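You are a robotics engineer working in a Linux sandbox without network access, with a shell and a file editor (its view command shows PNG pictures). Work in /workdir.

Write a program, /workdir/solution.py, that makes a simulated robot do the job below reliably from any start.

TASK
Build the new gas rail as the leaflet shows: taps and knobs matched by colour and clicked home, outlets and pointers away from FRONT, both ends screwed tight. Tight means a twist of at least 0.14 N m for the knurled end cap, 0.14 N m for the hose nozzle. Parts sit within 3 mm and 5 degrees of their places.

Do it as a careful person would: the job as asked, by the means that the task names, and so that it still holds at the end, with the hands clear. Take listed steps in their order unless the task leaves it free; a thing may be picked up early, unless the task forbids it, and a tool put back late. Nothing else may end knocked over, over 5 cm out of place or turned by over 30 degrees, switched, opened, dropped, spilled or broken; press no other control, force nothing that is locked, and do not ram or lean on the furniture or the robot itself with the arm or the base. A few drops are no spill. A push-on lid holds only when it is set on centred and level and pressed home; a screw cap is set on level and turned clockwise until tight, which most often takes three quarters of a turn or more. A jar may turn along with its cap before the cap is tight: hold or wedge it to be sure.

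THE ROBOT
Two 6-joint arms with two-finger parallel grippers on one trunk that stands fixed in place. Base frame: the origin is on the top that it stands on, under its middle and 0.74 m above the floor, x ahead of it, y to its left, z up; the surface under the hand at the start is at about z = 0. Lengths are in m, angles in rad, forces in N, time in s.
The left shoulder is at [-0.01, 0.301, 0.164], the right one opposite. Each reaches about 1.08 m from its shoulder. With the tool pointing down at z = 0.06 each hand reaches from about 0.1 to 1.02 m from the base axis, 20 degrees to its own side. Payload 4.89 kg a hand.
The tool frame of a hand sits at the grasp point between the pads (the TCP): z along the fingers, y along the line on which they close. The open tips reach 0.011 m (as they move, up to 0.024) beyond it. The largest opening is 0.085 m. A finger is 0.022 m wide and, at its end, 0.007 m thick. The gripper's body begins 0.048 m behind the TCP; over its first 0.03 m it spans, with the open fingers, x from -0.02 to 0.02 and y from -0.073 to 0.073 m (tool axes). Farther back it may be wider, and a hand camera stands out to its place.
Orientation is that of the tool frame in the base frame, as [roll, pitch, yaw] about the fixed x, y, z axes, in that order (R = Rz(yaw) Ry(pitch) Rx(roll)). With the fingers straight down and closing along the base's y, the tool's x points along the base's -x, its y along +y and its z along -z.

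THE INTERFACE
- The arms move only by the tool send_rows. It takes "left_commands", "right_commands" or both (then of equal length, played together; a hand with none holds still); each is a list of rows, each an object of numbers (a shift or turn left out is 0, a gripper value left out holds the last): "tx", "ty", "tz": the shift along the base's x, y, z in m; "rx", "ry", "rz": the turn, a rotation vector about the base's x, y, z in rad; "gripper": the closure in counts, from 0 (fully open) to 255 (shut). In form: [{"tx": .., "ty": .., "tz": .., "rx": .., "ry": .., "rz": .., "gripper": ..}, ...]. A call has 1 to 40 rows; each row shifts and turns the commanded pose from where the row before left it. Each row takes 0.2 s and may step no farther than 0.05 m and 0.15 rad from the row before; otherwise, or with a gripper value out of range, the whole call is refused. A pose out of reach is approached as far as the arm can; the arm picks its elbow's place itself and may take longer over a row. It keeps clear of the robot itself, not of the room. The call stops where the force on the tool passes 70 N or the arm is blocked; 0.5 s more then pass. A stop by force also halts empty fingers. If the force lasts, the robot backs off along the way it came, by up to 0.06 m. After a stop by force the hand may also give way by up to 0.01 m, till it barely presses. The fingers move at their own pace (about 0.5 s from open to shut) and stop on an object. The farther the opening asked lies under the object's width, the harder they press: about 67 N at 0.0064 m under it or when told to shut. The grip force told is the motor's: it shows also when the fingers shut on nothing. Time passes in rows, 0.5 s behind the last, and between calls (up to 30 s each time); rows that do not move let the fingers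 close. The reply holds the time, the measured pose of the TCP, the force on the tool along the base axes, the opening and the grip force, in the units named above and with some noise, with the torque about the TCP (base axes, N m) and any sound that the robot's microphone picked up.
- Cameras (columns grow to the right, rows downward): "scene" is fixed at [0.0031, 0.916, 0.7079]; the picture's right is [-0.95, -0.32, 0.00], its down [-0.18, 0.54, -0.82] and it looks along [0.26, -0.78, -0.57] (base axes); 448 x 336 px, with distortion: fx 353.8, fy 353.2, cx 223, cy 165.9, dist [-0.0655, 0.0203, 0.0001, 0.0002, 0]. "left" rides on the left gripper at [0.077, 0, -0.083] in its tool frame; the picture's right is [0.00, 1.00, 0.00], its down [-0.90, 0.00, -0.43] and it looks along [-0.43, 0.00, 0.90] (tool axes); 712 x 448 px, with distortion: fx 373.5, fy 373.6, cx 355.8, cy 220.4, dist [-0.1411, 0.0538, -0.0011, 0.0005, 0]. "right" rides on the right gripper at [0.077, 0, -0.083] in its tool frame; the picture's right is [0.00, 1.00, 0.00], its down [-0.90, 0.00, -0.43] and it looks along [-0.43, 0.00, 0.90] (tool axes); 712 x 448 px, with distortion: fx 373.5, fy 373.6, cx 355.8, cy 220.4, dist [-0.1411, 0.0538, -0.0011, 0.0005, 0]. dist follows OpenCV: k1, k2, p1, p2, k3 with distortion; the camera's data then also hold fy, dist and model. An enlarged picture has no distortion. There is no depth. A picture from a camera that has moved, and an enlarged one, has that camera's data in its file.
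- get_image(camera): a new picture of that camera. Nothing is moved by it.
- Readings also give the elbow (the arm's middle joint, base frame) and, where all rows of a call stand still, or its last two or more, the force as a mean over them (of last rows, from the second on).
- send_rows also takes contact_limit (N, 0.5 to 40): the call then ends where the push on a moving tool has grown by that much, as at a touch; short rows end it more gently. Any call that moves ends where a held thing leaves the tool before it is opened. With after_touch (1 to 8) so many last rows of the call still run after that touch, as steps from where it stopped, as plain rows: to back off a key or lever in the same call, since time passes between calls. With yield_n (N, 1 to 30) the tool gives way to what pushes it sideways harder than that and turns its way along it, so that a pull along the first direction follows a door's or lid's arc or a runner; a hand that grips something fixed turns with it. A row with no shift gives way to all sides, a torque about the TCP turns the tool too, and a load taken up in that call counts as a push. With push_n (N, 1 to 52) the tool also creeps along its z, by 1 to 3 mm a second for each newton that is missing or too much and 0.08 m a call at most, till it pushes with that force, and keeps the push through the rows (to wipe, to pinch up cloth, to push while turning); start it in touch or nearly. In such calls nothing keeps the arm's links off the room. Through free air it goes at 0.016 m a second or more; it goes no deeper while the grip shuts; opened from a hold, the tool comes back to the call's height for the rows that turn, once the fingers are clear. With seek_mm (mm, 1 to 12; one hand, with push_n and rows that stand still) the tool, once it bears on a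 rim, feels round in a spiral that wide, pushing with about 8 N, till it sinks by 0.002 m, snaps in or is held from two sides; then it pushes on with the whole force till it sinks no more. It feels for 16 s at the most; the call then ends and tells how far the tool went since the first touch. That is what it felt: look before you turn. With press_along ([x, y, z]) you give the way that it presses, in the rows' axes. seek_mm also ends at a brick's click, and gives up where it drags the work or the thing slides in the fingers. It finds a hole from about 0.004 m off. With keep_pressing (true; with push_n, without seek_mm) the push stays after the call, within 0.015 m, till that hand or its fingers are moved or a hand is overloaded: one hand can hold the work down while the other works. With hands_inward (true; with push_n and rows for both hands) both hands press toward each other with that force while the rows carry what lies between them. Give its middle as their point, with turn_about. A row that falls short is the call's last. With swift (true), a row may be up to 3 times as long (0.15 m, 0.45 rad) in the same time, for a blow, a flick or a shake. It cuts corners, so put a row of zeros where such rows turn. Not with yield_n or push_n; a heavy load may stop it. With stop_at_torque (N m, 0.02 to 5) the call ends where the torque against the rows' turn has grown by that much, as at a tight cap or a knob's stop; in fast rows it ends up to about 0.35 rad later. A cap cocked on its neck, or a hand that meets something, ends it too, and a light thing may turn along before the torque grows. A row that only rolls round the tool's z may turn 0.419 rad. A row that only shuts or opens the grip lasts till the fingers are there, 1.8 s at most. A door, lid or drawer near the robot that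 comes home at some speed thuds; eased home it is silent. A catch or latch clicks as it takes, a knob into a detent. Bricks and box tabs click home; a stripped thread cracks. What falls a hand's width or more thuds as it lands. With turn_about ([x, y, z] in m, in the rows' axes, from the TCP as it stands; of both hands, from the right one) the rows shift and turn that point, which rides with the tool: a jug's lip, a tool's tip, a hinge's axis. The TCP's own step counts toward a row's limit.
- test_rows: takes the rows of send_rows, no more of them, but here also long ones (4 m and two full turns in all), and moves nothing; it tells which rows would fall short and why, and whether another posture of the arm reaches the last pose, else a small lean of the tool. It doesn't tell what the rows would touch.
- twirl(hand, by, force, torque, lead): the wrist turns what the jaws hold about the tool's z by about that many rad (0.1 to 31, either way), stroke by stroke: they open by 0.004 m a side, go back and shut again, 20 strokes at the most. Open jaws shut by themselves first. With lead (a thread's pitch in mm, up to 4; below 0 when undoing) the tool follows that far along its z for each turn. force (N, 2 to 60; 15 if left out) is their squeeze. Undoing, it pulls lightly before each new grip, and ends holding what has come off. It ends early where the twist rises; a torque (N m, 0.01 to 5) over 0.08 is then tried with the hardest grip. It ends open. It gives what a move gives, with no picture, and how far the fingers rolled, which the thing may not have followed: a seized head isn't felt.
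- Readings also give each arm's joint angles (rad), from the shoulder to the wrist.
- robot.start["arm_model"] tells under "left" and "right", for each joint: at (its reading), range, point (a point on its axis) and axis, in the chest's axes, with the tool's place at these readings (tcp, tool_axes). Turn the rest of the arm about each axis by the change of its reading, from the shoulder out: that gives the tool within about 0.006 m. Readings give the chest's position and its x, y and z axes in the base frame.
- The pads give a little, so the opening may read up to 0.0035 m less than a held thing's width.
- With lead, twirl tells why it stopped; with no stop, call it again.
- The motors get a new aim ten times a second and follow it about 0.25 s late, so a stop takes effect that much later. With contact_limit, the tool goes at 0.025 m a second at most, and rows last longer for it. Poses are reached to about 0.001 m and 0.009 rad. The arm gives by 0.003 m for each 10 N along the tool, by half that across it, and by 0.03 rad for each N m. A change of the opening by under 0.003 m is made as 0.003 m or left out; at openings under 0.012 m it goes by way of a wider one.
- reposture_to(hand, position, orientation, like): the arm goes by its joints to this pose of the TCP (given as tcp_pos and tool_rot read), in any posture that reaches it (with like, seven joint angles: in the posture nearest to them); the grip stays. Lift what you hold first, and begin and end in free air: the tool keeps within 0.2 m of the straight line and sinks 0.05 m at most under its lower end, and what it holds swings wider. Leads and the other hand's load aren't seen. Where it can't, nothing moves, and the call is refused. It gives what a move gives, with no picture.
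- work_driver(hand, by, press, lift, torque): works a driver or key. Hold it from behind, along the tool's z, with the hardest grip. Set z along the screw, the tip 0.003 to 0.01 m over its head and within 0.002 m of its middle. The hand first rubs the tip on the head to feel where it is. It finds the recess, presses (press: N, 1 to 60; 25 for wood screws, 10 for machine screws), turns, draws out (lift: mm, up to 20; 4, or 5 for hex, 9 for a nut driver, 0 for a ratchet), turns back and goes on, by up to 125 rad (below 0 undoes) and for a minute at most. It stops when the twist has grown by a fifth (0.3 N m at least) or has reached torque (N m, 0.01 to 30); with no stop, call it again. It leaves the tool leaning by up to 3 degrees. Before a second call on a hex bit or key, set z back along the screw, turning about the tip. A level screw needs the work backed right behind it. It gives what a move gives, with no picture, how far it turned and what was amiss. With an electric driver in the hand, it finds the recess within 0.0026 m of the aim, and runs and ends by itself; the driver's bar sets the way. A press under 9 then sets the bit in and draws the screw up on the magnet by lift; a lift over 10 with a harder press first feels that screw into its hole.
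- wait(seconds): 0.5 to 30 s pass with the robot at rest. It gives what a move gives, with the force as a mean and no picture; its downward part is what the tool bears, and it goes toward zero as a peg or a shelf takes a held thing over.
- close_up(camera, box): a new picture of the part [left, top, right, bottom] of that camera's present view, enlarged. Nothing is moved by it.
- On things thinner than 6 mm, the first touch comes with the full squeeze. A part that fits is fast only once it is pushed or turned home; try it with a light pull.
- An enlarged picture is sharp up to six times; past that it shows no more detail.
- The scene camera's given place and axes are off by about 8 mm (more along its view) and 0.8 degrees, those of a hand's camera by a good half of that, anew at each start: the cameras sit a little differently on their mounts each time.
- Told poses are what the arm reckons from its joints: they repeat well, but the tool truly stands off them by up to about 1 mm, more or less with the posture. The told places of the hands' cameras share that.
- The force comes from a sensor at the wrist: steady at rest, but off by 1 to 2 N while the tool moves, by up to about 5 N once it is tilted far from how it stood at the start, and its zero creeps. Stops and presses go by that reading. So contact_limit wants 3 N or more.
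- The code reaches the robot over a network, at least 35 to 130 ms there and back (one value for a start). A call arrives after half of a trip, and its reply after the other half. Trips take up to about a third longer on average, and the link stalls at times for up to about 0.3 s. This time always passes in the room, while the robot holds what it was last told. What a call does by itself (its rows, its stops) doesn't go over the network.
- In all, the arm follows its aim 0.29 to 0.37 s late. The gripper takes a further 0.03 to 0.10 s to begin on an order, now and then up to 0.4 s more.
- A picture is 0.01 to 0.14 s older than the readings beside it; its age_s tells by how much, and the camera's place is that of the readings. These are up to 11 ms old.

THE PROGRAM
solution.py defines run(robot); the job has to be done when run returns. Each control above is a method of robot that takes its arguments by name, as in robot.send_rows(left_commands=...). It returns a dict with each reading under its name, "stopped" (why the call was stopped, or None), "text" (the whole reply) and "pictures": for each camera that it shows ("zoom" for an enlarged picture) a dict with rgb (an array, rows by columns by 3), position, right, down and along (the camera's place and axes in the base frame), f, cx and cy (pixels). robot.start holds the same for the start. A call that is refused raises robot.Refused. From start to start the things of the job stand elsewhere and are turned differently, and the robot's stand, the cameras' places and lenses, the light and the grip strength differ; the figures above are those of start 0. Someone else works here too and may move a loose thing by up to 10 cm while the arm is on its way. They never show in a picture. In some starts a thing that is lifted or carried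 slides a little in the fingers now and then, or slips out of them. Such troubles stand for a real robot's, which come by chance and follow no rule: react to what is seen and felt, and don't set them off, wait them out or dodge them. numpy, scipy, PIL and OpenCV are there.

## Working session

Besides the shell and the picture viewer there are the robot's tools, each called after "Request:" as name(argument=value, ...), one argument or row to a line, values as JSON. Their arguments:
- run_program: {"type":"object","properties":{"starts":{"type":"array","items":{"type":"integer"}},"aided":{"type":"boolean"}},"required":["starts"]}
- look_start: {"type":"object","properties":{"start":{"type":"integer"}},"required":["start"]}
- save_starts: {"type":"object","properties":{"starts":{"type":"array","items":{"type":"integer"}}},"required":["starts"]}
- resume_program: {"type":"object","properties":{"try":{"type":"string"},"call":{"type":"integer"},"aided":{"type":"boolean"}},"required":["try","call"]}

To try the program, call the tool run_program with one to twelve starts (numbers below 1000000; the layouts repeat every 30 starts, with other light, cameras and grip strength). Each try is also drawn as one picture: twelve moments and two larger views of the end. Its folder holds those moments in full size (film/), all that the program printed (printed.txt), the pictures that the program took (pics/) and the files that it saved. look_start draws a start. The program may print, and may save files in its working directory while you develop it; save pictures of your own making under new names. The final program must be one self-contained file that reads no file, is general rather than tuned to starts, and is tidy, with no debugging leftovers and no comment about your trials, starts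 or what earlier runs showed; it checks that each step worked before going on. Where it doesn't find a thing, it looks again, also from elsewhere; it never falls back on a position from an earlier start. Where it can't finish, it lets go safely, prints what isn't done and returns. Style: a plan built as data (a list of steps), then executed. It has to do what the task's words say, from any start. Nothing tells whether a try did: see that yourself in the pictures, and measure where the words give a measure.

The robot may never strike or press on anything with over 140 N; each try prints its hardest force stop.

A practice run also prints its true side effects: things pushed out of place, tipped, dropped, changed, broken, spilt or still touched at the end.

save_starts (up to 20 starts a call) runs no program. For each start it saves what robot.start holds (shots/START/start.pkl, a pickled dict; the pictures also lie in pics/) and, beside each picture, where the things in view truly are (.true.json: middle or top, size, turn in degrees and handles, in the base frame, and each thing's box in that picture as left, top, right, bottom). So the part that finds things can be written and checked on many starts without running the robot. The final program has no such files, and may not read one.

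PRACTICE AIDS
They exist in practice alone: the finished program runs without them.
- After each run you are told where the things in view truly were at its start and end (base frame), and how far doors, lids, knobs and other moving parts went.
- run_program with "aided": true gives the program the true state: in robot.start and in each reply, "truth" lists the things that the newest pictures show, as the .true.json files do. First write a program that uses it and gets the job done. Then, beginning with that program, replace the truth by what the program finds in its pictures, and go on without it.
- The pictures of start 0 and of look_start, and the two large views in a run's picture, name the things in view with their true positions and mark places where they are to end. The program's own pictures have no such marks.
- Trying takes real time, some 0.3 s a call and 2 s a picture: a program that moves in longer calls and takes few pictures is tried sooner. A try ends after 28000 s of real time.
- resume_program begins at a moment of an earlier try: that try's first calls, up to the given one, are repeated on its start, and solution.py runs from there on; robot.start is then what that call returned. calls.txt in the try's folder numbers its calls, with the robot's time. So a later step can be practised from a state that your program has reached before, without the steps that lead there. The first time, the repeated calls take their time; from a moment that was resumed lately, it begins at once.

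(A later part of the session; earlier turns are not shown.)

```bash
cd /workdir; cat src/p0_head.py src/p1_geometry.py src/p2_shapes.py
```

```text
"""Builds the gas rail: nozzle and end cap screwed on, then taps, ignition switches and knobs."""
from dataclasses import dataclass
from functools import cached_property, partial
from itertools import product
from operator import itemgetter

import cv2
import numpy as np
from numpy.linalg import inv, norm
from scipy.optimize import least_squares
from scipy.spatial import ConvexHull
from scipy.spatial.transform import Rotation

# ---------------------------------------------------------------- geometry

MM = 1e-3
DEG = np.pi / 180
X, Y, Z = np.eye(3)


def turn(vector):
    return Rotation.from_rotvec(vector).as_matrix()


def turn_between(before, after):
    """Rotation vector, in base axes, that takes one frame's axes to the other's."""
    return Rotation.from_matrix(after[:3, :3] @ before[:3, :3].T).as_rotvec()


def frame(position=(0, 0, 0), rotation=np.eye(3)):
    result = np.zeros(np.broadcast_shapes(np.shape(position)[:-1], rotation.shape[:-2]) + (4, 4))
    result[..., :3, :3], result[..., :3, 3], result[..., 3, 3] = rotation, position, 1
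    return result


def spins(count):
    """Frames turned about z in equal steps, once round."""
    return frame(rotation=turn(np.outer(np.arange(count) * 2 * np.pi / count, Z)))


def shifted(pose, shift):
    return frame(shift) @ pose


def apply(pose, points):
    """The points as placed by a pose, or by each of a stack of poses."""
    return points @ np.swapaxes(pose[..., :3, :3], -1, -2) + (pose[:3, 3] if pose.ndim == 2 else pose[:, None, :3, 3])


def unit(vectors):
    return vectors / (norm(vectors, axis=-1, keepdims=True) + 1e-12)


def angle(a, b):
    return np.arccos(np.clip(unit(a) @ unit(b), -1, 1))


def align(a, b):
    """The smallest rotation that takes direction a to direction b."""
    axis = np.cross(a, b)
    return turn(unit(axis if norm(axis) > 1e-9 else np.cross(a, [.3, .5, .8])) * angle(a, b))


def ramp(value, zero, one):
    return np.clip((value - zero) / (one - zero), 0, 1)


# ---------------------------------------------------------------- shapes (measures in mm)

def ring(radius, z, y=0, count=36):
    a = np.linspace(0, 2 * np.pi, count + 1)
    return np.c_[radius * np.cos(a), y + radius * np.sin(a), np.full(count + 1, z)] * MM


def lathe(*profile, y=0):
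    return np.vstack([ring(radius, z, y)[:-1] for radius, z in profile])


def block(low, high, rounding=0):
    corners = np.array(list(product(*zip(np.add(low, rounding), np.subtract(high, rounding)))))
    outward = np.array(list(product((-1, 1), repeat=3)))
    fan = unit(np.array(list(product((0, 1), repeat=3)))[1:]) * rounding
    return (corners[:, None] + outward[:, None] * fan).reshape(-1, 3) * MM


def rectangle(x0, x1, y0, y1, z):
    return np.array([[x0, y0, z], [x1, y0, z], [x1, y1, z], [x0, y1, z], [x0, y0, z]]) * MM


def resample(line, pitch):
    """Evenly spaced points of a polyline, and its direction at each."""
    run = np.r_[0, np.cumsum(norm(np.diff(line, axis=0), axis=1))]
    at = np.arange(pitch / 2, run[-1], pitch)
    i = np.searchsorted(run, at) - 1
    direction = unit(line[i + 1] - line[i])
    return line[i] + direction * (at - run[i])[:, None], direction


def dots(*lines):
    return np.vstack([resample(line, 3 * MM)[0] for line in lines])


class Shape:
    """A rigid thing in its own frame: convex solids, lines on them and spots of known colour."""

    def __init__(self, solids, lines=(), spots=(), pitch=1.0):
        self.solids, self.pitch = solids, pitch * MM
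        self.lines = [resample(line, self.pitch) for line in lines]
        self.faces = [np.unique(np.float32(ConvexHull(s).equations.round(6)), axis=0) for s in solids]
        self.points = np.vstack(solids)
        self.middle = (solids[0].min(0) + solids[0].max(0)) / 2
        self.spots = [(name, points, np.array([self.outward(p) for p in points])) for name, points in spots]

    def outward(self, point):
        nearest = [faces[(faces @ np.r_[point, 1]).argmax()] for faces in self.faces]
        return min(nearest, key=lambda face: face @ np.r_[point, 1])[:3]

    def hides(self, points, eye):
        hidden, starts, rays = np.zeros(len(points), bool), np.float32(points.T), np.float32((eye - points).T)
        for faces in self.faces:
            climb = faces[:, :3] @ rays + 1e-12
            cross = -(faces[:, :3] @ starts + faces[:, 3:] + 0.2 * MM) / climb
            hidden |= (cross * (climb < 0)).max(0) < np.where(climb > 0, cross, 1).min(0)
        return hidden

    def outline(self, eye):
        """The edge points that are seen from the eye, and the edges' directions."""
        pieces = list(self.lines)
        for solid in self.solids:
            seen = (solid - eye) @ align(Z, solid.mean(0) - eye)
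            hull = cv2.convexHull(np.float32(seen[:, :2] / seen[:, 2:] * 1e3), returnPoints=False).ravel()
            pieces.append(resample(solid[np.r_[hull, hull[0]]], self.pitch))
        points, directions = map(np.vstack, zip(*pieces))
        keep = ~self.hides(points, eye)
        return points[keep], directions[keep]

    def surfaces(self, eye):
        """For each kind of surface, the spots of it that are seen from the eye."""
        for name, points, outward in self.spots:
            points = points[outward @ unit(eye) > (0.75 if name == 'ribbed' else 0.25)]
            yield name, points[~self.hides(points, eye)]


DOWN = np.diag([-1.0, 1, -1])    # the tool's axes when it points straight down
COLOURS = ('blue', 'green', 'white')
SOCKET_Y = dict(blue=75, green=0, white=-75)
STUD_Y = dict(nozzle=-140, cap=140)


def rail_shape():
    """The manifold on its plate; x points away from FRONT, z = 0 is the table."""
    solids = [block((-40, -165, 12), (40, 165, 24), 1.5), block((-12, -155, 46), (12, 155, 70), 2)]
    lines = []
    for size, y in enumerate(SOCKET_Y.values()):
        solids.append(lathe((12, 70), (12, 83), (11, 84), y=y))
        lines += [ring(6 + size, 84, y), ring(12, 72, y), ring(12, 81, y)]
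    for y in STUD_Y.values():
        solids += [lathe((11, 70), (11, 74), y=y), lathe((6, 74), (6, 88.5), (5, 90), y=y)]
        lines += [ring(11, 74, y), ring(5, 90, y)]
    return Shape(solids, lines, [('blue', dots(rectangle(-34, 34, -110, 110, 24))),
                                 ('red', dots(rectangle(-34, -22, -153, -126, 24)))], pitch=2)


def cap_shape():
    return Shape([lathe((11.8, 0), (12.8, 1.2), (12.8, 20.8), (11.8, 22))],
                 [ring(11.8, 22), ring(12.8, 20.8), ring(12.8, 16.7), ring(12.8, 1.2), ring(5.8, 0)],
                 [('steel', dots(ring(8, 22), ring(3, 22))), ('plain', dots(ring(5.5, 22), ring(2, 22))),
                  ('hollow', dots(ring(4.5, 0))), ('plain', dots(ring(8.8, 0))),
                  ('ribbed', dots(*(ring(12.8, z) for z in (4, 7, 10, 13))))])


def nozzle_shape():
    barb = [lathe((5.4, z), (4.2, z + 7)) for z in (21, 28, 35, 42)]
    return Shape([lathe((12.2, 0), (13.2, 1.2), (13.2, 20), (12.2, 21))] + barb,
                 [ring(13.7, 8), ring(13.7, 13), ring(5.8, 0), ring(12.4, 21), ring(4.2, 49), ring(2.9, 49)],
                 [('brass', dots(ring(13.3, 4), ring(9, 21))), ('red', dots(ring(13.7, 10.5))),
                  ('brass', dots(*(ring(4.9, z) for z in (25, 32, 39, 46))))])


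def switch_shape():
    return Shape([lathe((13.8, 0), (14.6, .8), (14.6, 10.2), (13.8, 11))],
                 [ring(4.5, 11), ring(4.5, 0), ring(14.7, 5.5), ring(14, 11), ring(14, 0)],
                 [('red', dots(ring(10, 11), ring(10, 0), ring(14.7, 2.5), ring(14.7, 8.5)))])


def tap_shape(colour):
    size = COLOURS.index(colour)
    a = 12 + size / 2
    outlet = [solid @ align(X, Z) + 9.5 * MM * Z
              for solid in (lathe((6, a), (6, a + 6)), lathe((4.5, a + 6), (4.5, a + 16)))]
    band = [rectangle(-a - .4, a + .4, -a - .4, a + .4, z) for z in (14, 15, 16, 17, 18)]
    return Shape([block((-a, -a, 0), (a, a, 24), 1.5), lathe((4, 24), (4, 48), (3.3, 49)),
                  lathe((5 + size, -12), (5 + size, 0))] + outlet,
                 [ring(3.3, 49), band[0], band[4]],
                 [('brass', dots(rectangle(-a, a, -a, a, 7), rectangle(-8, 8, -8, 8, 24), ring(4, 36))),
                  ('brass', dots(*(ring(4.5, a + z) for z in (8, 11, 14))) @ align(X, Z) + 9.5 * MM * Z),
                  (colour, dots(*band[1:4]))])


def knob_shape(colour):
    r = 16 + 2.5 * COLOURS.index(colour)
    return Shape([lathe((r, 0), (r, 11.5), (r - 3.5, 16)), block((2.5 - r, -5.5, 14), (r - 2.5, 5.5, 27), 2)],
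                 [rectangle(0, r - 4, -2.6, 2.6, 27), ring(r, 11.5)],
                 [('black', dots(ring(r - 5, 16), ring(r - 2, 14), ring(r - 5, 0), rectangle(5 - r, -2, -1, 1, 27))),
                  (colour, dots(rectangle(2, r - 6, -.8, .8, 27)))])


RAIL = rail_shape()
MANIFOLD = Shape(RAIL.solids[1:])
BOARD = Shape([block((-155, -400, 0), (155, 400, 12)), block((-120, 225, 12), (100, 275, 28))], pitch=4)

# Room round the board that is kept clear of: the table, the leaflets behind, and the things at either end.
SURROUNDINGS = [block((-900, -900, -10), (900, 900, 0)),
                np.vstack([rectangle(173, 500, -700, 700, 0), rectangle(320, 500, -700, 700, 270)]),
                block((-160, -900, 0), (300, -403, 85)), block((-160, -900, 0), (300, -430, 125)),
                block((-100, 475, 0), (300, 900, 50)), block((-200, 600, 0), (300, 900, 150))]


def hand_shape(opening):
    """The fingers, in the tool's frame, as far as they hide things from the hand's camera."""
    half, tip = opening / MM / 2, finger_reach(opening) / MM
    pad = block((-11.5, half, tip - 1), (11.5, half + 8, tip)), block((-12, half, tip - 39), (12, half + 16, tip - 36))
    link = block((-20, half + 2, tip - 40), (20, half + 24, tip - 36)), block((-20, 10, -65), (20, 73, -50))
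    return Shape([np.vstack(piece) * [1, side, 1] for piece in (pad, link) for side in (1, -1)])


def hand_balls(opening):
    """Balls that cover the hand, its camera and the wrist: x, y, z and radius in the tool's frame."""
    half, tip = opening / MM / 2, finger_reach(opening) / MM
    finger = [(x, half + y, tip - z, 0) for x in (-11, 0, 11) for y, z in ((0, 0), (7.5, 0), (4, 9), (11, 18), (14, 34))]
    finger += [(x, half + 8, tip - 45, 6) for x in (-14, 0, 14)] + [(x, half + 25, tip - 51, 8) for x in (-6, 6)]
    finger += [(0, 43 + half / 2, -52, 14), (0, 56, -78, 14), (0, 15, -93, 31)]
    body = [(0, 0, -z, radius) for z, radius in ((125, 42), (165, 42), (205, 45), (242, 60))]
    camera = [(85, 0, -98, 22), (58, 0, -115, 18), (-38, 0, -100, 24)]
    return np.vstack([finger, np.multiply(finger, [1, -1, 1, 1]), body, camera]) * MM


def finger_reach(opening):
    """How far the finger tips reach beyond the TCP."""
    return np.interp(opening, [0.035, 0.05, 0.07, 0.085], [0.024, 0.021, 0.0165, 0.011])


# ---------------------------------------------------------------- the parts

@dataclass(eq=False)
class Kind:
    """A sort of part. Its frame has z up and x along its outlet or pointer, as it sits on the rail."""
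    name: str
    family: str
    shape: Shape
    rests: list        # its own directions that may point up while it lies loose, the likeliest first
    width: float       # between the pads
    patch: np.ndarray  # where the pads should bear, seen along y; the finger tips stay above its lower edge
    entry: float       # the height at which it meets its seat
    home: float        # the height at which it is fast

    @property
    def round(self):
        return self.family in ('nozzle', 'cap', 'switch')

    @cached_property
    def body(self):
        """The points that it can rest on; a tap's stem stands in a hole."""
        return self.shape.points[self.shape.points[:, 2] >= 0]

    @property
    def proud(self):
        """How far above its home it rests before it is fastened."""
        return dict(nozzle=5, cap=5, switch=0.5, tap=1, knob=1.5)[self.family] * MM


def leaning(*degrees):
    return [np.cos(a * DEG) * Z + np.sin(a * DEG) * X for a in degrees]


def patch(half, low, high):
    return np.array(list(product(np.linspace(-half, half, 5 if half else 1), [0], np.linspace(low, high, 9)))) * MM


NOZZLE = Kind('hose nozzle', 'nozzle', nozzle_shape(), leaning(90, 0), 0.027, patch(0, 1, 20), 0.090, 0.074)
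CAP = Kind('end cap', 'cap', cap_shape(), leaning(0, 90, 180), 0.026, patch(0, 1, 21), 0.090, 0.074)
SWITCH = Kind('ignition switch', 'switch', switch_shape(), leaning(0, 20, 35, 50, 90), 0.030, patch(0, 0, 11), 0.133, 0.108)
TAPS = {colour: Kind(f'{colour} tap', 'tap', tap_shape(colour), [Z, X, Y, -Y], 0.024 + size * MM, patch(9, 2, 22), 0.096, 0.084)
        for size, colour in enumerate(COLOURS)}
KNOBS = {colour: Kind(f'{colour} knob', 'knob', knob_shape(colour), [Z, -Z], 0.011, patch(9, 17.5, 26), 0.133, 0.1215)
         for colour in COLOURS}
KINDS = [NOZZLE, CAP, SWITCH, *TAPS.values(), *KNOBS.values()]


@dataclass(eq=False)
class Thing:
    """A part that has been seen."""
    kind: Kind
    pose: np.ndarray
    score: float = 1.0

    @property
    def middle(self):
        return apply(self.pose, self.kind.shape.middle)


@dataclass(eq=False)
class Seat:
    """A place on the rail, and the kind of part that belongs there."""
    kind: Kind
    y: float

    def pose(self, rail):
        return rail @ frame([0, self.y * MM, self.kind.home])

    @property
    def spins(self):
        return spins(24 if self.kind.round else 1)

    @property
    def top_grips(self):
        """The poses, in the seat's frame, in which a hand holds the part from straight above."""
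        height = self.kind.patch[:, 2].min() + finger_reach(self.kind.width) + 0.0025
        return spins(24 if self.kind.round else 2) @ frame(height * Z, DOWN)
```

```bash
cd /workdir; cat src/p3_vision.py
```

```text
# ---------------------------------------------------------------- vision

WOOD = np.array([0.22, 0.35])    # log(R/G), log(G/B) of the work board in neutral light
HUE_WEIGHTS = np.float32([[.45, .45, .45], [1.2, -1.2, 0], [.7, .7, -1.4]])    # hue counts more than shade

TESTS = dict(
    red=lambda a, b, l, e: ramp(a, .45, .75) * ramp(b, .75, .5),
    brass=lambda a, b, l, e: ramp(b, .42, .62) * ramp(a, .65, .45),
    blue=lambda a, b, l, e: ramp(b, .1, -.15),
    green=lambda a, b, l, e: ramp(a, .25, .1) * ramp(b - a, .35, .55),
    white=lambda a, b, l, e: ramp(b, .5, .3) * ramp(b, -.25, -.1) * ramp(a, -.2, -.08) * ramp(l, -.7, -.4),
    steel=lambda a, b, l, e: ramp(a + b, .5, .35) * ramp(l, -.9, -.6),
    black=lambda a, b, l, e: ramp(l, -.3, -.6) * ramp(abs(a) + abs(b), .55, .35),
    plain=lambda a, b, l, e: ramp(e, .008, .004),
    hollow=lambda a, b, l, e: np.maximum(ramp(e, .005, .01), ramp(l, -.7, -1)))


def lens_matrix(picture):
    return np.array([[picture['f'], 0, picture['cx']], [0, picture.get('fy', picture['f']), picture['cy']], [0, 0, 1]])


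def sample(image, pixels, how=cv2.INTER_NEAREST):
    """The image's values at a pixel, or at a list or table of pixels."""
    if not np.size(pixels):
        return np.zeros(pixels.shape[:-1] + image.shape[2:])
    values = cv2.remap(image, np.array(pixels, np.float32, ndmin=3), None, how, borderMode=cv2.BORDER_REPLICATE)
    return values.reshape(pixels.shape[:-1] + image.shape[2:])


class Camera:
    """What has been learnt about a hand's camera: the error of its mount and its colour cast."""

    def __init__(self):
        self.mount = frame()
        self.tint = np.array([0, 0, 4.65])


class View:
    """A picture, freed of its lens's distortion, and the place from which it was taken."""

    def __init__(self, picture, camera):
        axes = np.c_[picture['right'], picture['down'], picture['along']]
        self.camera, self.told = camera, frame(picture['position'], Rotation.from_matrix(axes).as_matrix())
        self.rgb, self.lens = picture['rgb'], lens_matrix(picture)
        self.free = np.pad(np.ones(np.subtract(self.rgb.shape[:2], 6), np.uint8), 3)    # where nothing is in the way
        if np.any(picture.get('dist', 0)):
            self.lens = self.lens @ np.diag([0.92, 0.92, 1])
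            maps = cv2.initUndistortRectifyMap(lens_matrix(picture), np.array(picture['dist']), None, self.lens,
                                               self.free.shape[::-1], cv2.CV_32FC1)
            self.rgb = cv2.remap(self.rgb, *maps, cv2.INTER_CUBIC, borderMode=cv2.BORDER_REPLICATE)
            self.free &= cv2.remap(self.free, *maps, cv2.INTER_NEAREST)
        self.roots = cv2.GaussianBlur(np.sqrt(np.float32(self.rgb) / 255), (0, 0), 0.8)
        self.smooth = cv2.transform(self.roots, HUE_WEIGHTS)
        self.maps = {}

    @property
    def pose(self):
        return self.told @ self.camera.mount

    def pixels(self, points):
        seen = apply(inv(self.pose), points) @ self.lens.T
        return seen[..., :2] / seen[..., 2:].clip(0.01)

    def ground(self, pixels, z):
        """Where the rays through these pixels come to the height z."""
        rays, eye = np.insert(pixels, 2, 1, -1) @ (self.pose[:3, :3] @ inv(self.lens)).T, self.pose[:3, 3]
        return eye + rays * ((z - eye[2]) / rays[..., 2:].clip(None, -1e-3))

    def scale(self, points):
        """Pixels per mm at these points."""
        return self.lens[0, 0] * MM / apply(inv(self.pose), points)[..., 2].clip(0.01)

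    def silhouette(self, things):
        mask = np.zeros_like(self.free)
        for shape, pose in things:
            for solid in shape.solids:
                cv2.fillConvexPoly(mask, cv2.convexHull(np.int32(self.pixels(apply(pose, solid)))), 1)
        return mask

    def hide(self, things):
        """Notes that these things, each a shape and its pose, stand in the way."""
        self.free &= 1 - self.silhouette(things)
        return self

    def shows(self, points):
        return sample(self.free, self.pixels(points)) > 0

    @cached_property
    def tones(self):
        red, green, blue = cv2.split(np.log(255 * self.roots ** 2 + 4))
        tones = red - green, green - blue, (red + green + blue) / 3
        grey = cv2.GaussianBlur(sum(cv2.split(self.roots)) / 3, (0, 0), 1)
        busy = cv2.GaussianBlur(cv2.magnitude(cv2.Sobel(grey, -1, 1, 0), cv2.Sobel(grey, -1, 0, 1)) / 8, (0, 0), 2)
        return [tone - np.float32(tint) for tone, tint in zip(tones, self.camera.tint)] + [busy]

    def colour(self, name, reach=0):
        """How well each pixel, or the best one within reach of it, passes a test."""
        if (name, reach) not in self.maps:
            self.maps[name, reach] = cv2.dilate(TESTS[name](*self.tones), np.ones((2 * reach + 1,) * 2))
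        return self.maps[name, reach]

    def grain(self, blur, spread=0):
        """The direction of the edges at each pixel, as the cosine and sine of twice its angle."""
        key = max(0.5, 2 ** (round(2 * np.log2(blur + 0.1)) / 2)), max(0.7, round(spread))
        if key not in self.maps:
            image = cv2.GaussianBlur(self.smooth, (0, 0), key[0])
            gx, gy = (cv2.Sobel(image, -1, *order, scale=(key[0] + 1) / 8) for order in ((1, 0), (0, 1)))
            xx, xy, yy = (cv2.GaussianBlur(sum(cv2.split(a * b)), (0, 0), key[1]) for a, b in ((gx, gx), (gx, gy), (gy, gy)))
            self.maps[key] = np.dstack([xx - yy, 2 * xy]) / (xx + yy + 0.015 ** 2)[..., None]
        return self.maps[key]

    def normals(self, points, directions):
        return unit(self.pixels(points + 0.1 * MM * directions) - self.pixels(points))[:, ::-1] * [-1, 1]

    def outline(self, shape, pose):
        """The edge points that face the camera, in the shape's own frame; their pixels, and the normals there."""
        points, directions = shape.outline(apply(inv(pose), self.pose[:3, 3]))
        placed = apply(pose, points)
        return points, self.pixels(placed), self.normals(placed, directions @ pose[:3, :3].T)

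    def edges(self, pixels, normals, reach):
        """How far along each normal the nearest strong edge lies, and how sure that is."""
        shares = np.linspace(-1, 1, 25)
        at = np.float32(pixels[:, None] + (shares * reach[:, None])[..., None] * normals[:, None])
        across, along = np.float32(normals[:, None]), np.float32(normals[:, None, ::-1] * [-1, 1])
        slope = norm(sum(sign / 4.2 * sample(self.smooth, at + 0.7 * sign * across + side * along, cv2.INTER_LINEAR)
                         for sign, side in product((-1, 1), (-2, 0, 2))), axis=2)
        before, here, after = slope[:, :-2], slope[:, 1:-1], slope[:, 2:]
        merit = (here >= before) * (here > after) * np.sqrt(here) * np.exp(-1.5 * shares[1:-1] ** 2)
        best = np.arange(len(pixels)), merit.argmax(1)
        a, b, c = before[best], here[best], after[best]
        offset = reach * (shares[1 + best[1]] + ((a - c) / (2 * (a - 2 * b + c) - 1e-9)).clip(-.5, .5) / 12)
        return offset, (merit[best] > 0) * ramp(b, 0.006, 0.025) * sample(self.free, pixels)


def agreement(view, shape, pose, blur, shifts=np.zeros((1, 2)), every=1):
    """How well edges and surfaces bear out the shape at this pose (0 to 1), for each shift of the picture."""
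    def mean(values, pixels, doubt):
        pixels = np.float32(pixels) + np.float32(shifts)[:, None]
        free = sample(view.free, pixels)
        return (values(pixels) * free).sum(1) / (free.sum(1) + doubt), free.any(1)

    def lined_up(grain, normals):
        wanted = np.float32(np.c_[normals[:, 0] ** 2 - normals[:, 1] ** 2, 2 * normals.prod(1)])
        return lambda pixels: np.einsum('spc,pc->sp', sample(grain, pixels), wanted).clip(-0.3)

    _, pixels, normals = (part[::every] for part in view.outline(shape, pose))
    scale = view.scale(apply(pose, shape.middle))
    result = mean(lined_up(view.grain(blur * scale), normals), pixels, 0.04 / shape.pitch / every)[0].clip(0)
    for name, points in shape.surfaces(apply(inv(pose), view.pose[:3, 3])):
        points = apply(pose, points[::every])
        if name == 'ribbed':
            values = lined_up(view.grain(0, scale), view.normals(points, pose[:3, 2]))
        else:
            values = partial(sample, view.colour(name, int(blur * scale)))
        share, seen = mean(values, view.pixels(points), 1e-6)
        result *= np.where(seen, 0.3 + 0.7 * ramp(share, 0.1, 0.6), 1)
    return result


def score(view, shape, pose):
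    return agreement(view, shape, pose, 0.2)[0]


def slide(view, shape, pose, reach, step):
    """Slides the shape across the picture, by up to reach mm, to where it agrees best."""
    middle = apply(pose, shape.middle)
    steps = np.arange(-reach, reach + 0.1, step) * view.scale(middle)
    shifts = np.array(list(product(steps, steps)))
    merit = agreement(view, shape, pose, 0.45 * step, shifts, every=2)
    return merit.max(), shifted(pose, view.ground(view.pixels(middle) + shifts[merit.argmax()], middle[2]) - middle)


def nudged(pose, pivot, change, axes=np.eye(3)):
    """The pose shifted (mm) along and turned (degrees) about the axes, round the pivot."""
    return frame(pivot + axes @ change[:3] * MM, turn(axes @ change[3:] * DEG)) @ shifted(pose, -pivot)


def refine(view, shape, guess, slack, reaches=(2, 1.5, 1, 0.7, 0.5), axes=np.eye(3), start=None):
    """Draws the outline onto the picture's edges; slack is how far the guess may be off (mm, degrees)."""
    pivot, stiffness = apply(guess, shape.middle), 1 / np.square(slack)
    pose = guess if start is None else start
    change = np.r_[(apply(pose, shape.middle) - pivot) @ axes / MM, turn_between(guess, pose) @ axes / DEG]
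    for reach in reaches:
        points, pixels, normals = view.outline(shape, pose)
        placed = apply(pose, points)
        scale = view.scale(placed)
        offset, weight = view.edges(pixels, normals, np.maximum(reach * scale, 2))
        motions = np.r_[axes.T[:, None] * MM + 0 * placed, np.cross(axes.T[:, None] * DEG, placed - apply(pose, shape.middle))]
        slopes = ((view.pixels(placed + 0.01 * motions) - pixels) * normals).sum(2) / 0.01 / scale
        weight = weight / (1 + (offset / scale / (0.3 * reach)) ** 2) * 0.6 * shape.pitch / MM
        change = change + np.linalg.solve(np.diag(stiffness) + slopes * weight @ slopes.T,
                                          slopes * weight @ (offset / scale) - change * stiffness)
        pose = nudged(guess, pivot, change, axes)
    return pose


def polish(view, shape, guesses, slack, axes=np.eye(3), rounds=8):
    """Refines each guess, then shakes the best one out of false fits; returns its score and pose."""
    def attempt(guess, start):
        pose = refine(view, shape, guess, slack, axes=axes, start=start)
        return score(view, shape, pose), pose, guess

    chance = np.random.default_rng(0)
    best = max((attempt(guess, guess) for guess in guesses), key=itemgetter(0))
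    for _ in range(rounds):
        shake = chance.normal(size=6) * np.minimum(slack, [1.2, 1.2, 1.2, 4, 4, 4])
        best = max(best, attempt(best[2], nudged(best[1], apply(best[1], shape.middle), shake, axes)), key=itemgetter(0))
    return best[:2]


def blobs(view):
    """Small things that stand out from their surroundings: (pixel, shares of some colours), strongest first."""
    scale = view.scale(view.ground(view.lens[:2, 2], 0.02))
    ground = cv2.medianBlur(np.uint8(255 * view.roots), int(35 * scale) * 2 + 1) / np.float32(255)
    contrast = norm(view.smooth - ground @ HUE_WEIGHTS.T, axis=2).clip(0, 0.15)
    soft = cv2.GaussianBlur(contrast, (0, 0), 10 * scale)
    xx, xy, yy = (cv2.Sobel(soft, -1, *order) / 4 for order in ((2, 0), (1, 1), (0, 2)))
    merit = -((xx + yy) / 2 + np.hypot((xx - yy) / 2, xy)) * (10 * scale) ** 2
    peaks = np.argwhere((merit == cv2.dilate(merit, np.ones((int(24 * scale),) * 2))) & (merit > 0.012))[:, ::-1]
    shares = {name: cv2.GaussianBlur(view.colour(name), (0, 0), 8 * scale) for name in ('red', 'black', 'brass')}
    return [(peak, {name: sample(share, peak) for name, share in shares.items()})
            for peak in sorted(peaks, key=lambda peak: -sample(merit, peak))]


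def suspects(shares):
    """The kinds of part that a blob with these shares of colour may be."""
    likely = dict(switch=shares['red'] > .25, knob=shares['black'] > .25, tap=shares['brass'] > .03,
                  nozzle=shares['brass'] > .03, cap=shares['red'] < .25 and shares['brass'] < .15)
    return [kind for kind in KINDS if likely[kind.family]]


def standing_free(view, thing):
    """The share of bare ground round a thing."""
    margin = np.ones((2 * int(3 * view.scale(thing.middle)) + 1,) * 2)
    mask = cv2.dilate(view.silhouette([(thing.kind.shape, thing.pose)]), margin)
    surface = thing.kind.shape.spots[0][0]
    bare = view.free * view.colour('plain') * (1 - view.colour(surface) * (surface != 'steel'))
    return bare[cv2.dilate(mask, None) > mask].mean() if mask.any() else 0


def supported(thing, terrain):
    """Whether a thing would stay as it lies."""
    points = apply(thing.pose, thing.kind.body)
    feet = points[points[:, 2] < terrain(points) + 2.5 * MM]
    if len(feet) == 0 or points[:, 2].min() < terrain(thing.middle + ring(2, 0)).min() - MM:
        return False
    return cv2.pointPolygonTest(cv2.convexHull(np.float32(feet[:, :2] / MM)), tuple(thing.middle[:2] / MM), True) > -1


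def recognise(view, kinds, point, terrain):
    """The loose part of one of these kinds that best explains the picture near a point."""
    levels = np.unique(terrain(point + ring(22, 0)))

    def resting(kind, rotation, pixel, level):
        height = level - ((kind.body - kind.shape.middle) @ rotation[2]).min()
        return frame(view.ground(pixel, height) - rotation @ kind.shape.middle, rotation)

    def trials(kind, up, level):
        rotations = spins(1 if kind.round and abs(up[2]) > 0.99 else 24)[:, :3, :3] @ align(up, Z)
        slid = [slide(view, kind.shape, resting(kind, rotation, view.pixels(point), level), 18, 2) for rotation in rotations]
        slid.sort(key=itemgetter(0), reverse=True)
        return slid[0][0], kind, up, level, [pose for _, pose in slid[:3]]

    def fitted(kind, up, level, guesses):
        pose = polish(view, kind.shape, guesses, [5, 5, 0.5, 4, 4, 10], rounds=4)[1]
        rotation = align(pose[:3, 2], Z) @ pose[:3, :3] if angle(pose[:3, 2], Z) < 8 * DEG else pose[:3, :3]
        thing = Thing(kind, resting(kind, rotation, view.pixels(apply(pose, kind.shape.middle)), level))
        likely = (1 if up is kind.rests[0] else 0.85) * (1 if supported(thing, terrain) else 0.6)
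        thing.score = score(view, kind.shape, thing.pose) * standing_free(view, thing) * likely
        return thing

    things = []
    for toppled in (False, True):
        rough = sorted((trials(kind, up, level) for kind in kinds for up in kind.rests for level in levels
                        if toppled == (not kind.round and up is not Z)), key=itemgetter(0))
        things += [fitted(*trial) for merit, *trial in rough[-5:] if merit > max(0.1, 0.6 * rough[-1][0])]
        if any(thing.score > 0.45 for thing in things):
            break
    return max(things, key=lambda thing: thing.score, default=None)


def fit_rail(view, guess, reach=10):
    pose = slide(view, RAIL, shifted(guess, -guess[2, 3] * Z), reach, reach / 8)[1]
    pose = refine(view, RAIL, pose, [5, 5, 0.2, 0.02, 0.02, 2], (4, 3, 2, 1.5, 1, 0.7, 0.5))
    return score(view, RAIL, pose), pose


def rail_guesses(view):
    """Poses of the rail, either way round, for each blue patch of about its plate's size."""
    blue = cv2.morphologyEx(np.uint8(view.colour('blue') > 0.5), cv2.MORPH_CLOSE, np.ones((41, 41)))
    for border in cv2.findContours(blue, cv2.RETR_EXTERNAL, cv2.CHAIN_APPROX_SIMPLE)[0]:
        corners = cv2.boxPoints(cv2.minAreaRect(np.float32(view.ground(border[:, 0], 0.024)[:, :2] / MM))) * MM
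        across, along = sorted(np.diff(corners[:3], axis=0), key=norm)
        if 0.05 < norm(across) < 0.12 and 0.27 < norm(along) < 0.38:
            yield from frame([*corners.mean(0), 0], turn(np.arctan2(-along[0], along[1]) * Z)) @ spins(2)


def balance_colours(view, board):
    """Learns the camera's colour cast from the bare wood."""
    points = apply(board, np.array(list(product(range(-140, 141, 10), range(-390, 391, 10), [12]))) * MM)
    pixels = view.pixels(points[view.shows(points)])
    view.camera.tint = view.camera.tint + [np.median(sample(tone, pixels)) for tone in view.tones[:3]] - np.r_[WOOD, 0]


def calibrate(views, rail):
    """Sets the camera's mount so that all views show the rail at one place; returns that and the misfit (mm)."""
    def placed(x):
        return nudged(shifted(rail, -rail[2, 3] * Z), rail[:3, 3], np.r_[x[6:8], 0, 0, 0, x[8]])

    def misfit(x):
        views[0].camera.mount = frame(x[:3] * MM, turn(x[3:6] * DEG))
        return np.concatenate([((view.pixels(apply(placed(x), points)) - pixels) * normals).sum(1)
                               for view, points, pixels, normals in sightings] + [x[:6] / np.repeat([5, 0.6], 3)])

    best = np.zeros(9)
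    for reach, reaches in ((20, (5, 4, 3, 2, 2, 1.5, 1, 1)), (4, (2, 1.5, 1, 1)), (1, (1, 0.7, 0.5))):
        sightings = []
        for view in views:
            pose = slide(view, RAIL, placed(best), reach, reach / 8)[1]
            pose = refine(view, RAIL, pose, np.array([10, 10, 8, 1, 1, 2]) * reach / 20, reaches)
            points, pixels, normals = view.outline(RAIL, pose)
            weights = sample(view.free, pixels) / view.scale(apply(pose, points))
            sightings.append((view, points, pixels, normals * weights[:, None]))
        best = least_squares(misfit, best).x
        spread = np.sqrt(np.mean(misfit(best) ** 2))
    return placed(best), spread
```

```bash
cd /workdir; cat src/p4_arms.py src/p5_grips.py
```

```text
# ---------------------------------------------------------------- arms

OPEN = 0.0852
GIVE = np.array([0.15, 0.15, 0.3]) * MM    # how far the arm gives for each newton
STILL = np.zeros((1, 6))


class Setback(Exception):
    """Something did not go as planned; the step may be tried again."""


def step_between(before, after):
    return np.r_[after[:3, 3] - before[:3, 3], turn_between(before, after)]


def divided(step, longest=0.045, widest=0.14):
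    count = int(max(norm(step[:3]) / longest, norm(step[3:]) / widest)) + 1
    return np.tile(step / count, (count, 1))


class Arm:
    """One arm with its gripper and camera."""

    def __init__(self, robot, side):
        self.robot, self.side, self.reading = robot, side, robot.start
        model = robot.start['arm_model'][side]
        chest = frame(robot.start['chest position'], np.transpose(robot.start['chest axes']))
        axes, pivots, self.zero, self.limits = (np.array(model[key])[norm(model['axis'], axis=1) > 0.5]
                                                for key in ('axis', 'point', 'at', 'range'))
        self.axes, self.pivots = unit(axes @ chest[:3, :3].T), apply(chest, pivots)
        self.tool = chest @ frame(model['tcp'], Rotation.from_matrix(np.transpose(model['tool_axes'])).as_matrix())
        self.base = self.pivots[0] * [1, 1, 0]
        self.camera = Camera()
        self.eye = inv(self.pose) @ View(robot.start['pictures'][side], self.camera).told
        self.load = None    # the held thing, in the tool's frame
        self.clicked = False

    def read(self, name):
        return np.array(self.reading[f'{self.side}_{name}'], float)

    @property
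    def pose(self):
        return frame(self.read('tcp_pos'), Rotation.from_euler('xyz', self.read('tool_rot')).as_matrix())

    @property
    def opening(self):
        return float(self.read('gripper_width'))

    @property
    def gripping(self):
        return self.read('finger_force') > 5

    @property
    def force(self):
        return self.read('ft_force')

    @property
    def roll(self):
        return self.read('joint angles')[-1]

    def links(self, joints):
        """For a stack of joint angles, how each link has moved from the model's posture."""
        moves = [np.eye(4)]
        for pivot, axis, change in zip(self.pivots, self.axes, (joints - self.zero).T):
            rotation = turn(np.outer(change, axis))
            moves.append(moves[-1] @ frame(pivot - rotation @ pivot, rotation))
        return np.stack(moves[1:], 1)

    def joint_places(self, links):
        return np.einsum('njab,jb->nja', links[..., :3, :3], self.pivots) + links[..., :3, 3]

    def solve(self, poses):
        """Joint angles for a stack of tool poses, and how far each posture keeps from the joints' ends."""
        def bearing(pose):
            wrist = pose[..., :3, 3] - 0.24 * pose[..., :3, 2] - self.base
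            return np.arctan2(wrist[..., 1], wrist[..., 0])

        joints = np.tile(self.zero, (len(poses), 1))
        joints[:, 0] += (bearing(poses) - bearing(self.tool)) * self.axes[0, 2]
        for _ in range(14):
            links = self.links(joints)
            tools = links[:, -1] @ self.tool
            axes = np.einsum('njab,jb->nja', links[..., :3, :3], self.axes)
            error = np.c_[poses[:, :3, 3] - tools[:, :3, 3], 0.3 * (poses[:, :3, 2] - tools[:, :3, 2])]
            slopes = np.dstack([np.cross(axes, tools[:, None, :3, 3] - self.joint_places(links)),
                                0.3 * np.cross(axes, tools[:, None, :3, 2])])[:, :5]
            change = np.linalg.solve(slopes @ slopes.swapaxes(1, 2) + 1e-4 * np.eye(5), slopes @ error[..., None])[..., 0]
            joints[:, :5] += change / np.maximum(1, abs(change).max(1, keepdims=True) / 0.4)
        now, wanted = tools[:, :3, 0], poses[:, :3, 0]
        roll = joints[:, 5] + np.arctan2((np.cross(now, wanted) * axes[:, 5]).sum(1), (now * wanted).sum(1))
        joints[:, 5] = (roll + np.pi) % (2 * np.pi) - np.pi
        leeway = np.c_[joints - self.limits[:, 0], self.limits[:, 1] - joints, joints[:, 2] - 0.2, np.sin(joints[:, 4]) - 0.1]
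        return joints, np.where(norm(error, axis=1) < 2 * MM, leeway.min(1), -1)

    def balls(self, joints, opening, load=None):
        """Centres and radii of balls round the hand, what it holds, the wrist and the forearm."""
        links, hand = self.links(joints), hand_balls(opening)
        if load:
            hand = np.vstack([hand, np.pad(apply(load.pose, load.kind.shape.points[::7]), ((0, 0), (0, 1)))])
        elbow, forearm, wrist = self.joint_places(links).swapaxes(0, 1)[2:5]
        arm = np.stack([wrist, forearm, 0.7 * forearm + 0.3 * elbow], 1)
        return np.hstack([apply(links[:, -1] @ self.tool, hand[:, :3]), arm]), np.r_[hand[:, 3], 0.065, 0.065, 0.055]

    def rows(self, steps):
        return {f'{self.side}_commands': [dict(zip(('tx', 'ty', 'tz', 'rx', 'ry', 'rz'), map(float, step))) for step in steps]}

    def allows(self, poses):
        """Whether the robot finds the way through these poses clear of itself."""
        steps = [step_between(*pair) for pair in zip([self.pose, *poses], poses)]
        return 'short' not in self.robot.test_rows(**self.rows(steps))['text']

    def send(self, steps, opening=None, **limits):
        """Runs the steps; returns why they were stopped, if they were."""
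        for first in range(0, len(steps), 40):
            rows = self.rows(steps[first:first + 40])
            if opening is not None and not self.load:
                rows[f'{self.side}_commands'][0]['gripper'] = round(255 * (1 - float(np.clip(opening / OPEN, 0, 1))))
            self.reading = self.robot.send_rows(**rows, **limits)
            self.clicked |= 'snap' in str(self.reading.get('heard'))
            if self.load and self.opening < self.load.kind.width - 0.006:
                name, self.load = self.load.kind.name, None
                raise Setback(f'the {name} slipped out of the fingers')
            if self.reading['stopped']:
                return self.reading['stopped']
        return None

    def follow(self, *legs, opening=None):
        """Moves through free air along legs of poses, with a pause after each leg."""
        steps, here = [], self.pose
        for leg in legs:
            for pose in leg:
                steps.append(divided(step_between(here, pose)))
                here = pose
            steps.append(STILL)
        stop = self.send(np.vstack(steps), opening)
        if stop or norm(step_between(self.pose, here) / np.repeat([0.005, 0.04], 3)) > 1:
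            raise Setback(f'the {self.side} hand did not get to its place ({stop})')

    def move(self, pose, opening=None):
        self.follow([pose], opening=opening)

    def home_in(self, pose):
        """Goes to a pose, and makes up for the joints' sticking."""
        for _ in range(3):
            self.move(pose)
            if norm(self.pose[:2, 3] - pose[:2, 3]) < 0.4 * MM:
                return

    def rise(self, by):
        self.move(shifted(self.pose, by * Z))

    def lower(self, by, pace=0.002):
        """Goes down until it touches something; returns how far it went."""
        start = self.pose[2, 3]
        self.send(divided(np.r_[-by * Z, 0, 0, 0], pace), contact_limit=6)
        return start - self.pose[2, 3]

    def give_way(self, idle, push=0):
        """Moves so that the tool bears no side force and presses down with about so many newtons."""
        self.send([np.r_[(self.force - idle - push * Z) * GIVE, 0, 0, 0]])

    def grip(self, opening):
        self.send(STILL, opening)

    def let_go(self, opening):
        self.load = None
        self.grip(opening)

    def overhead(self, position, heading=0):
        """The tool's pose that makes its camera look straight down from a position."""
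        rotation = turn(heading * DEG * Z) @ DOWN @ align(self.eye[:3, 2], Z)
        return frame(position - rotation @ self.eye[:3, 3], rotation)

    def picture(self, point=None, half=0.04):
        """A view by the hand's camera, enlarged round a point if one is given."""
        if point is None:
            return View(self.robot.get_image(camera=self.side)['pictures'][self.side], self.camera)
        plain, seen = self.robot.start['pictures'][self.side], apply(inv(self.pose @ self.eye @ self.camera.mount), point)
        pixel = cv2.projectPoints(seen[None], np.zeros(3), np.zeros(3), lens_matrix(plain), np.array(plain['dist']))[0].ravel()
        whole = np.array(plain['rgb'].shape[1::-1])
        size = whole * np.clip(2 * half * plain['f'] / seen[2] / whole[1], 1 / 6, 1)
        corner = np.clip(pixel - size / 2, 0, whole - size)
        box = [int(edge) for edge in np.r_[corner, corner + size]]
        return View(self.robot.close_up(camera=self.side, box=box)['pictures']['zoom'], self.camera)


# ---------------------------------------------------------------- grips

LOOK_FROM = 0.09    # the height above a grip from which the hand looks at it
FAN = np.vstack([ring(np.cos(a * DEG), np.sin(a * DEG), count=count)[:-1] / MM
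                 for a, count in ((0, 24), (30, 12), (60, 8), (90, 1))])


class Obstacles:
    """Convex solids, each taken to reach down to the table: what clears them can also be lifted straight off."""

    def __init__(self, solids, heading):
        self.fan = np.float32(FAN @ heading.T)
        self.extents = np.float32([(solid @ self.fan.T).max(0) for solid in solids])

    def room(self, centres, radii, margin):
        """For each set of balls: below 0 if it comes within the margin, 1 if it has ample room at its sides."""
        ample = np.float32(0.0003 + 0.008 * norm(FAN[:, :2], axis=1))
        reach = np.float32(centres) @ self.fan.T - np.float32(radii + margin)[:, None]
        result, nearest = np.ones(len(centres)), reach.min(0)
        for extent in self.extents:
            near = ((nearest - extent) / ample).max(1) < 1
            if near.any():
                result = np.minimum(result, ((reach[:, near] - extent) / ample).max(2).min(1))
        return result


@dataclass(eq=False)
class Grip:
    """A way to take a thing."""
    arm: Arm
    tool: np.ndarray
    load: Thing    # the thing in the tool's frame
    opening: float
    cost: float
    goals: np.ndarray = None    # the poses to which the thing is to be brought


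def slant(hold):
    """The angle between a held part's axis and the fingers."""
    return np.arccos(np.clip(-hold[..., 2, 2], -1, 1))


def holds(thing):
    """Ways to close the fingers on a thing: the tool's poses, the thing's poses in the tool, and costs."""
    kind, axis = thing.kind, thing.pose[:3, 2]
    if not kind.round:
        faces = [thing.pose]
    elif abs(axis[2]) > 0.98:
        faces = list(thing.pose @ spins(24)[:12])
    else:
        level = unit(np.cross(Z, axis))
        faces = [frame(thing.pose[:3, 3], np.c_[np.cross(level, axis), level, axis])]
    if kind is SWITCH:
        faces += [face @ frame(2 * kind.shape.middle, turn(np.pi * Y)) for face in faces]
    tip = finger_reach(kind.width)
    face, side, lean, offset, depth = np.array(list(product(
        range(len(faces)), (1, -1), np.arange(-60, 61, 10), (-8, -4, 0, 4, 8), np.arange(1, 18, 1.5)))).T
    poses = np.array(faces)[face.astype(int)]
    closing = poses[:, :3, 1] * side[:, None]
    down = unit(np.cross(np.cross(Z, closing), closing))
    rotation = turn(closing * (lean * DEG)[:, None]) @ np.dstack([np.cross(closing, down), closing, down])
    tools = frame(apply(poses, kind.patch).mean(1), rotation) @ frame(np.outer(offset * MM, X) + np.outer(depth * MM - tip, Z))
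    held = inv(tools) @ poses
    x, _, z = np.moveaxis(apply(held, kind.patch), -1, 0)
    covered = (ramp(abs(x), 0.0115, 0.009) * ramp(z, tip, tip - MM)).mean(1)
    lowest = apply(inv(held), np.array([[-0.011, 0, tip], [0.011, 0, tip]]))[..., 2].min(1)
    camera_low = 0.2 * (lean < -15) + 0.8 * (held[:, 0, 2] < -0.25)
    cost = 2.5 * (1 - covered) + (offset / 12) ** 2 + (lean / 70) ** 2 + (slant(held) / (55 * DEG)) ** 2 + camera_low
    good = (covered > 0.4) & ((lowest > kind.patch[:, 2].min() - 0.2 * MM) | (slant(held) > 75 * DEG))
    return tools[good], held[good], cost[good]


def strain(arm, tools, opening, obstacles):
    """The cost of each of these tool poses for the arm; infinite where it can't go there from above."""
    (joints, leeway), (_, leeway_above) = arm.solve(tools), arm.solve(shifted(tools, LOOK_FROM * Z))
    leeway = np.minimum(leeway, leeway_above)
    room = obstacles.room(*arm.balls(joints, opening), 2.5 * MM)
    cost = 1 - room + 0.5 * ramp(leeway, 0.5, 0.1) + 0.04 * abs(joints[:, 5] - arm.roll)
    return np.where((room > 0) & (leeway > 0.1), cost, np.inf)


def grips(arms, thing, obstacles, preferred):
    """Grips that clear the obstacles, roughly best first, one for each arm and direction."""
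    tools, held, costs = holds(thing)
    order, given = np.argsort(costs), set()
    for first in range(0, len(order), 300):
        batch, found = order[first:first + 300], []
        for arm, (gap, risk) in product(arms, ((0.016, 0), (0.008, 0.4))):
            opening = thing.kind.width + gap
            total = costs[batch] + strain(arm, tools[batch], opening, obstacles) + risk + 0.5 * (arm is not preferred)
            found += [Grip(arm, tools[i], Thing(thing.kind, held[i]), opening, cost)
                      for i, cost in zip(batch, total) if cost < np.inf]
        for grip in sorted(found, key=lambda grip: grip.cost):
            direction = grip.arm.side, *grip.tool[:3, :3].round(2).flat, *grip.load.pose[:3, 2].round(2)
            if direction not in given:
                given.add(direction)
                yield grip
```

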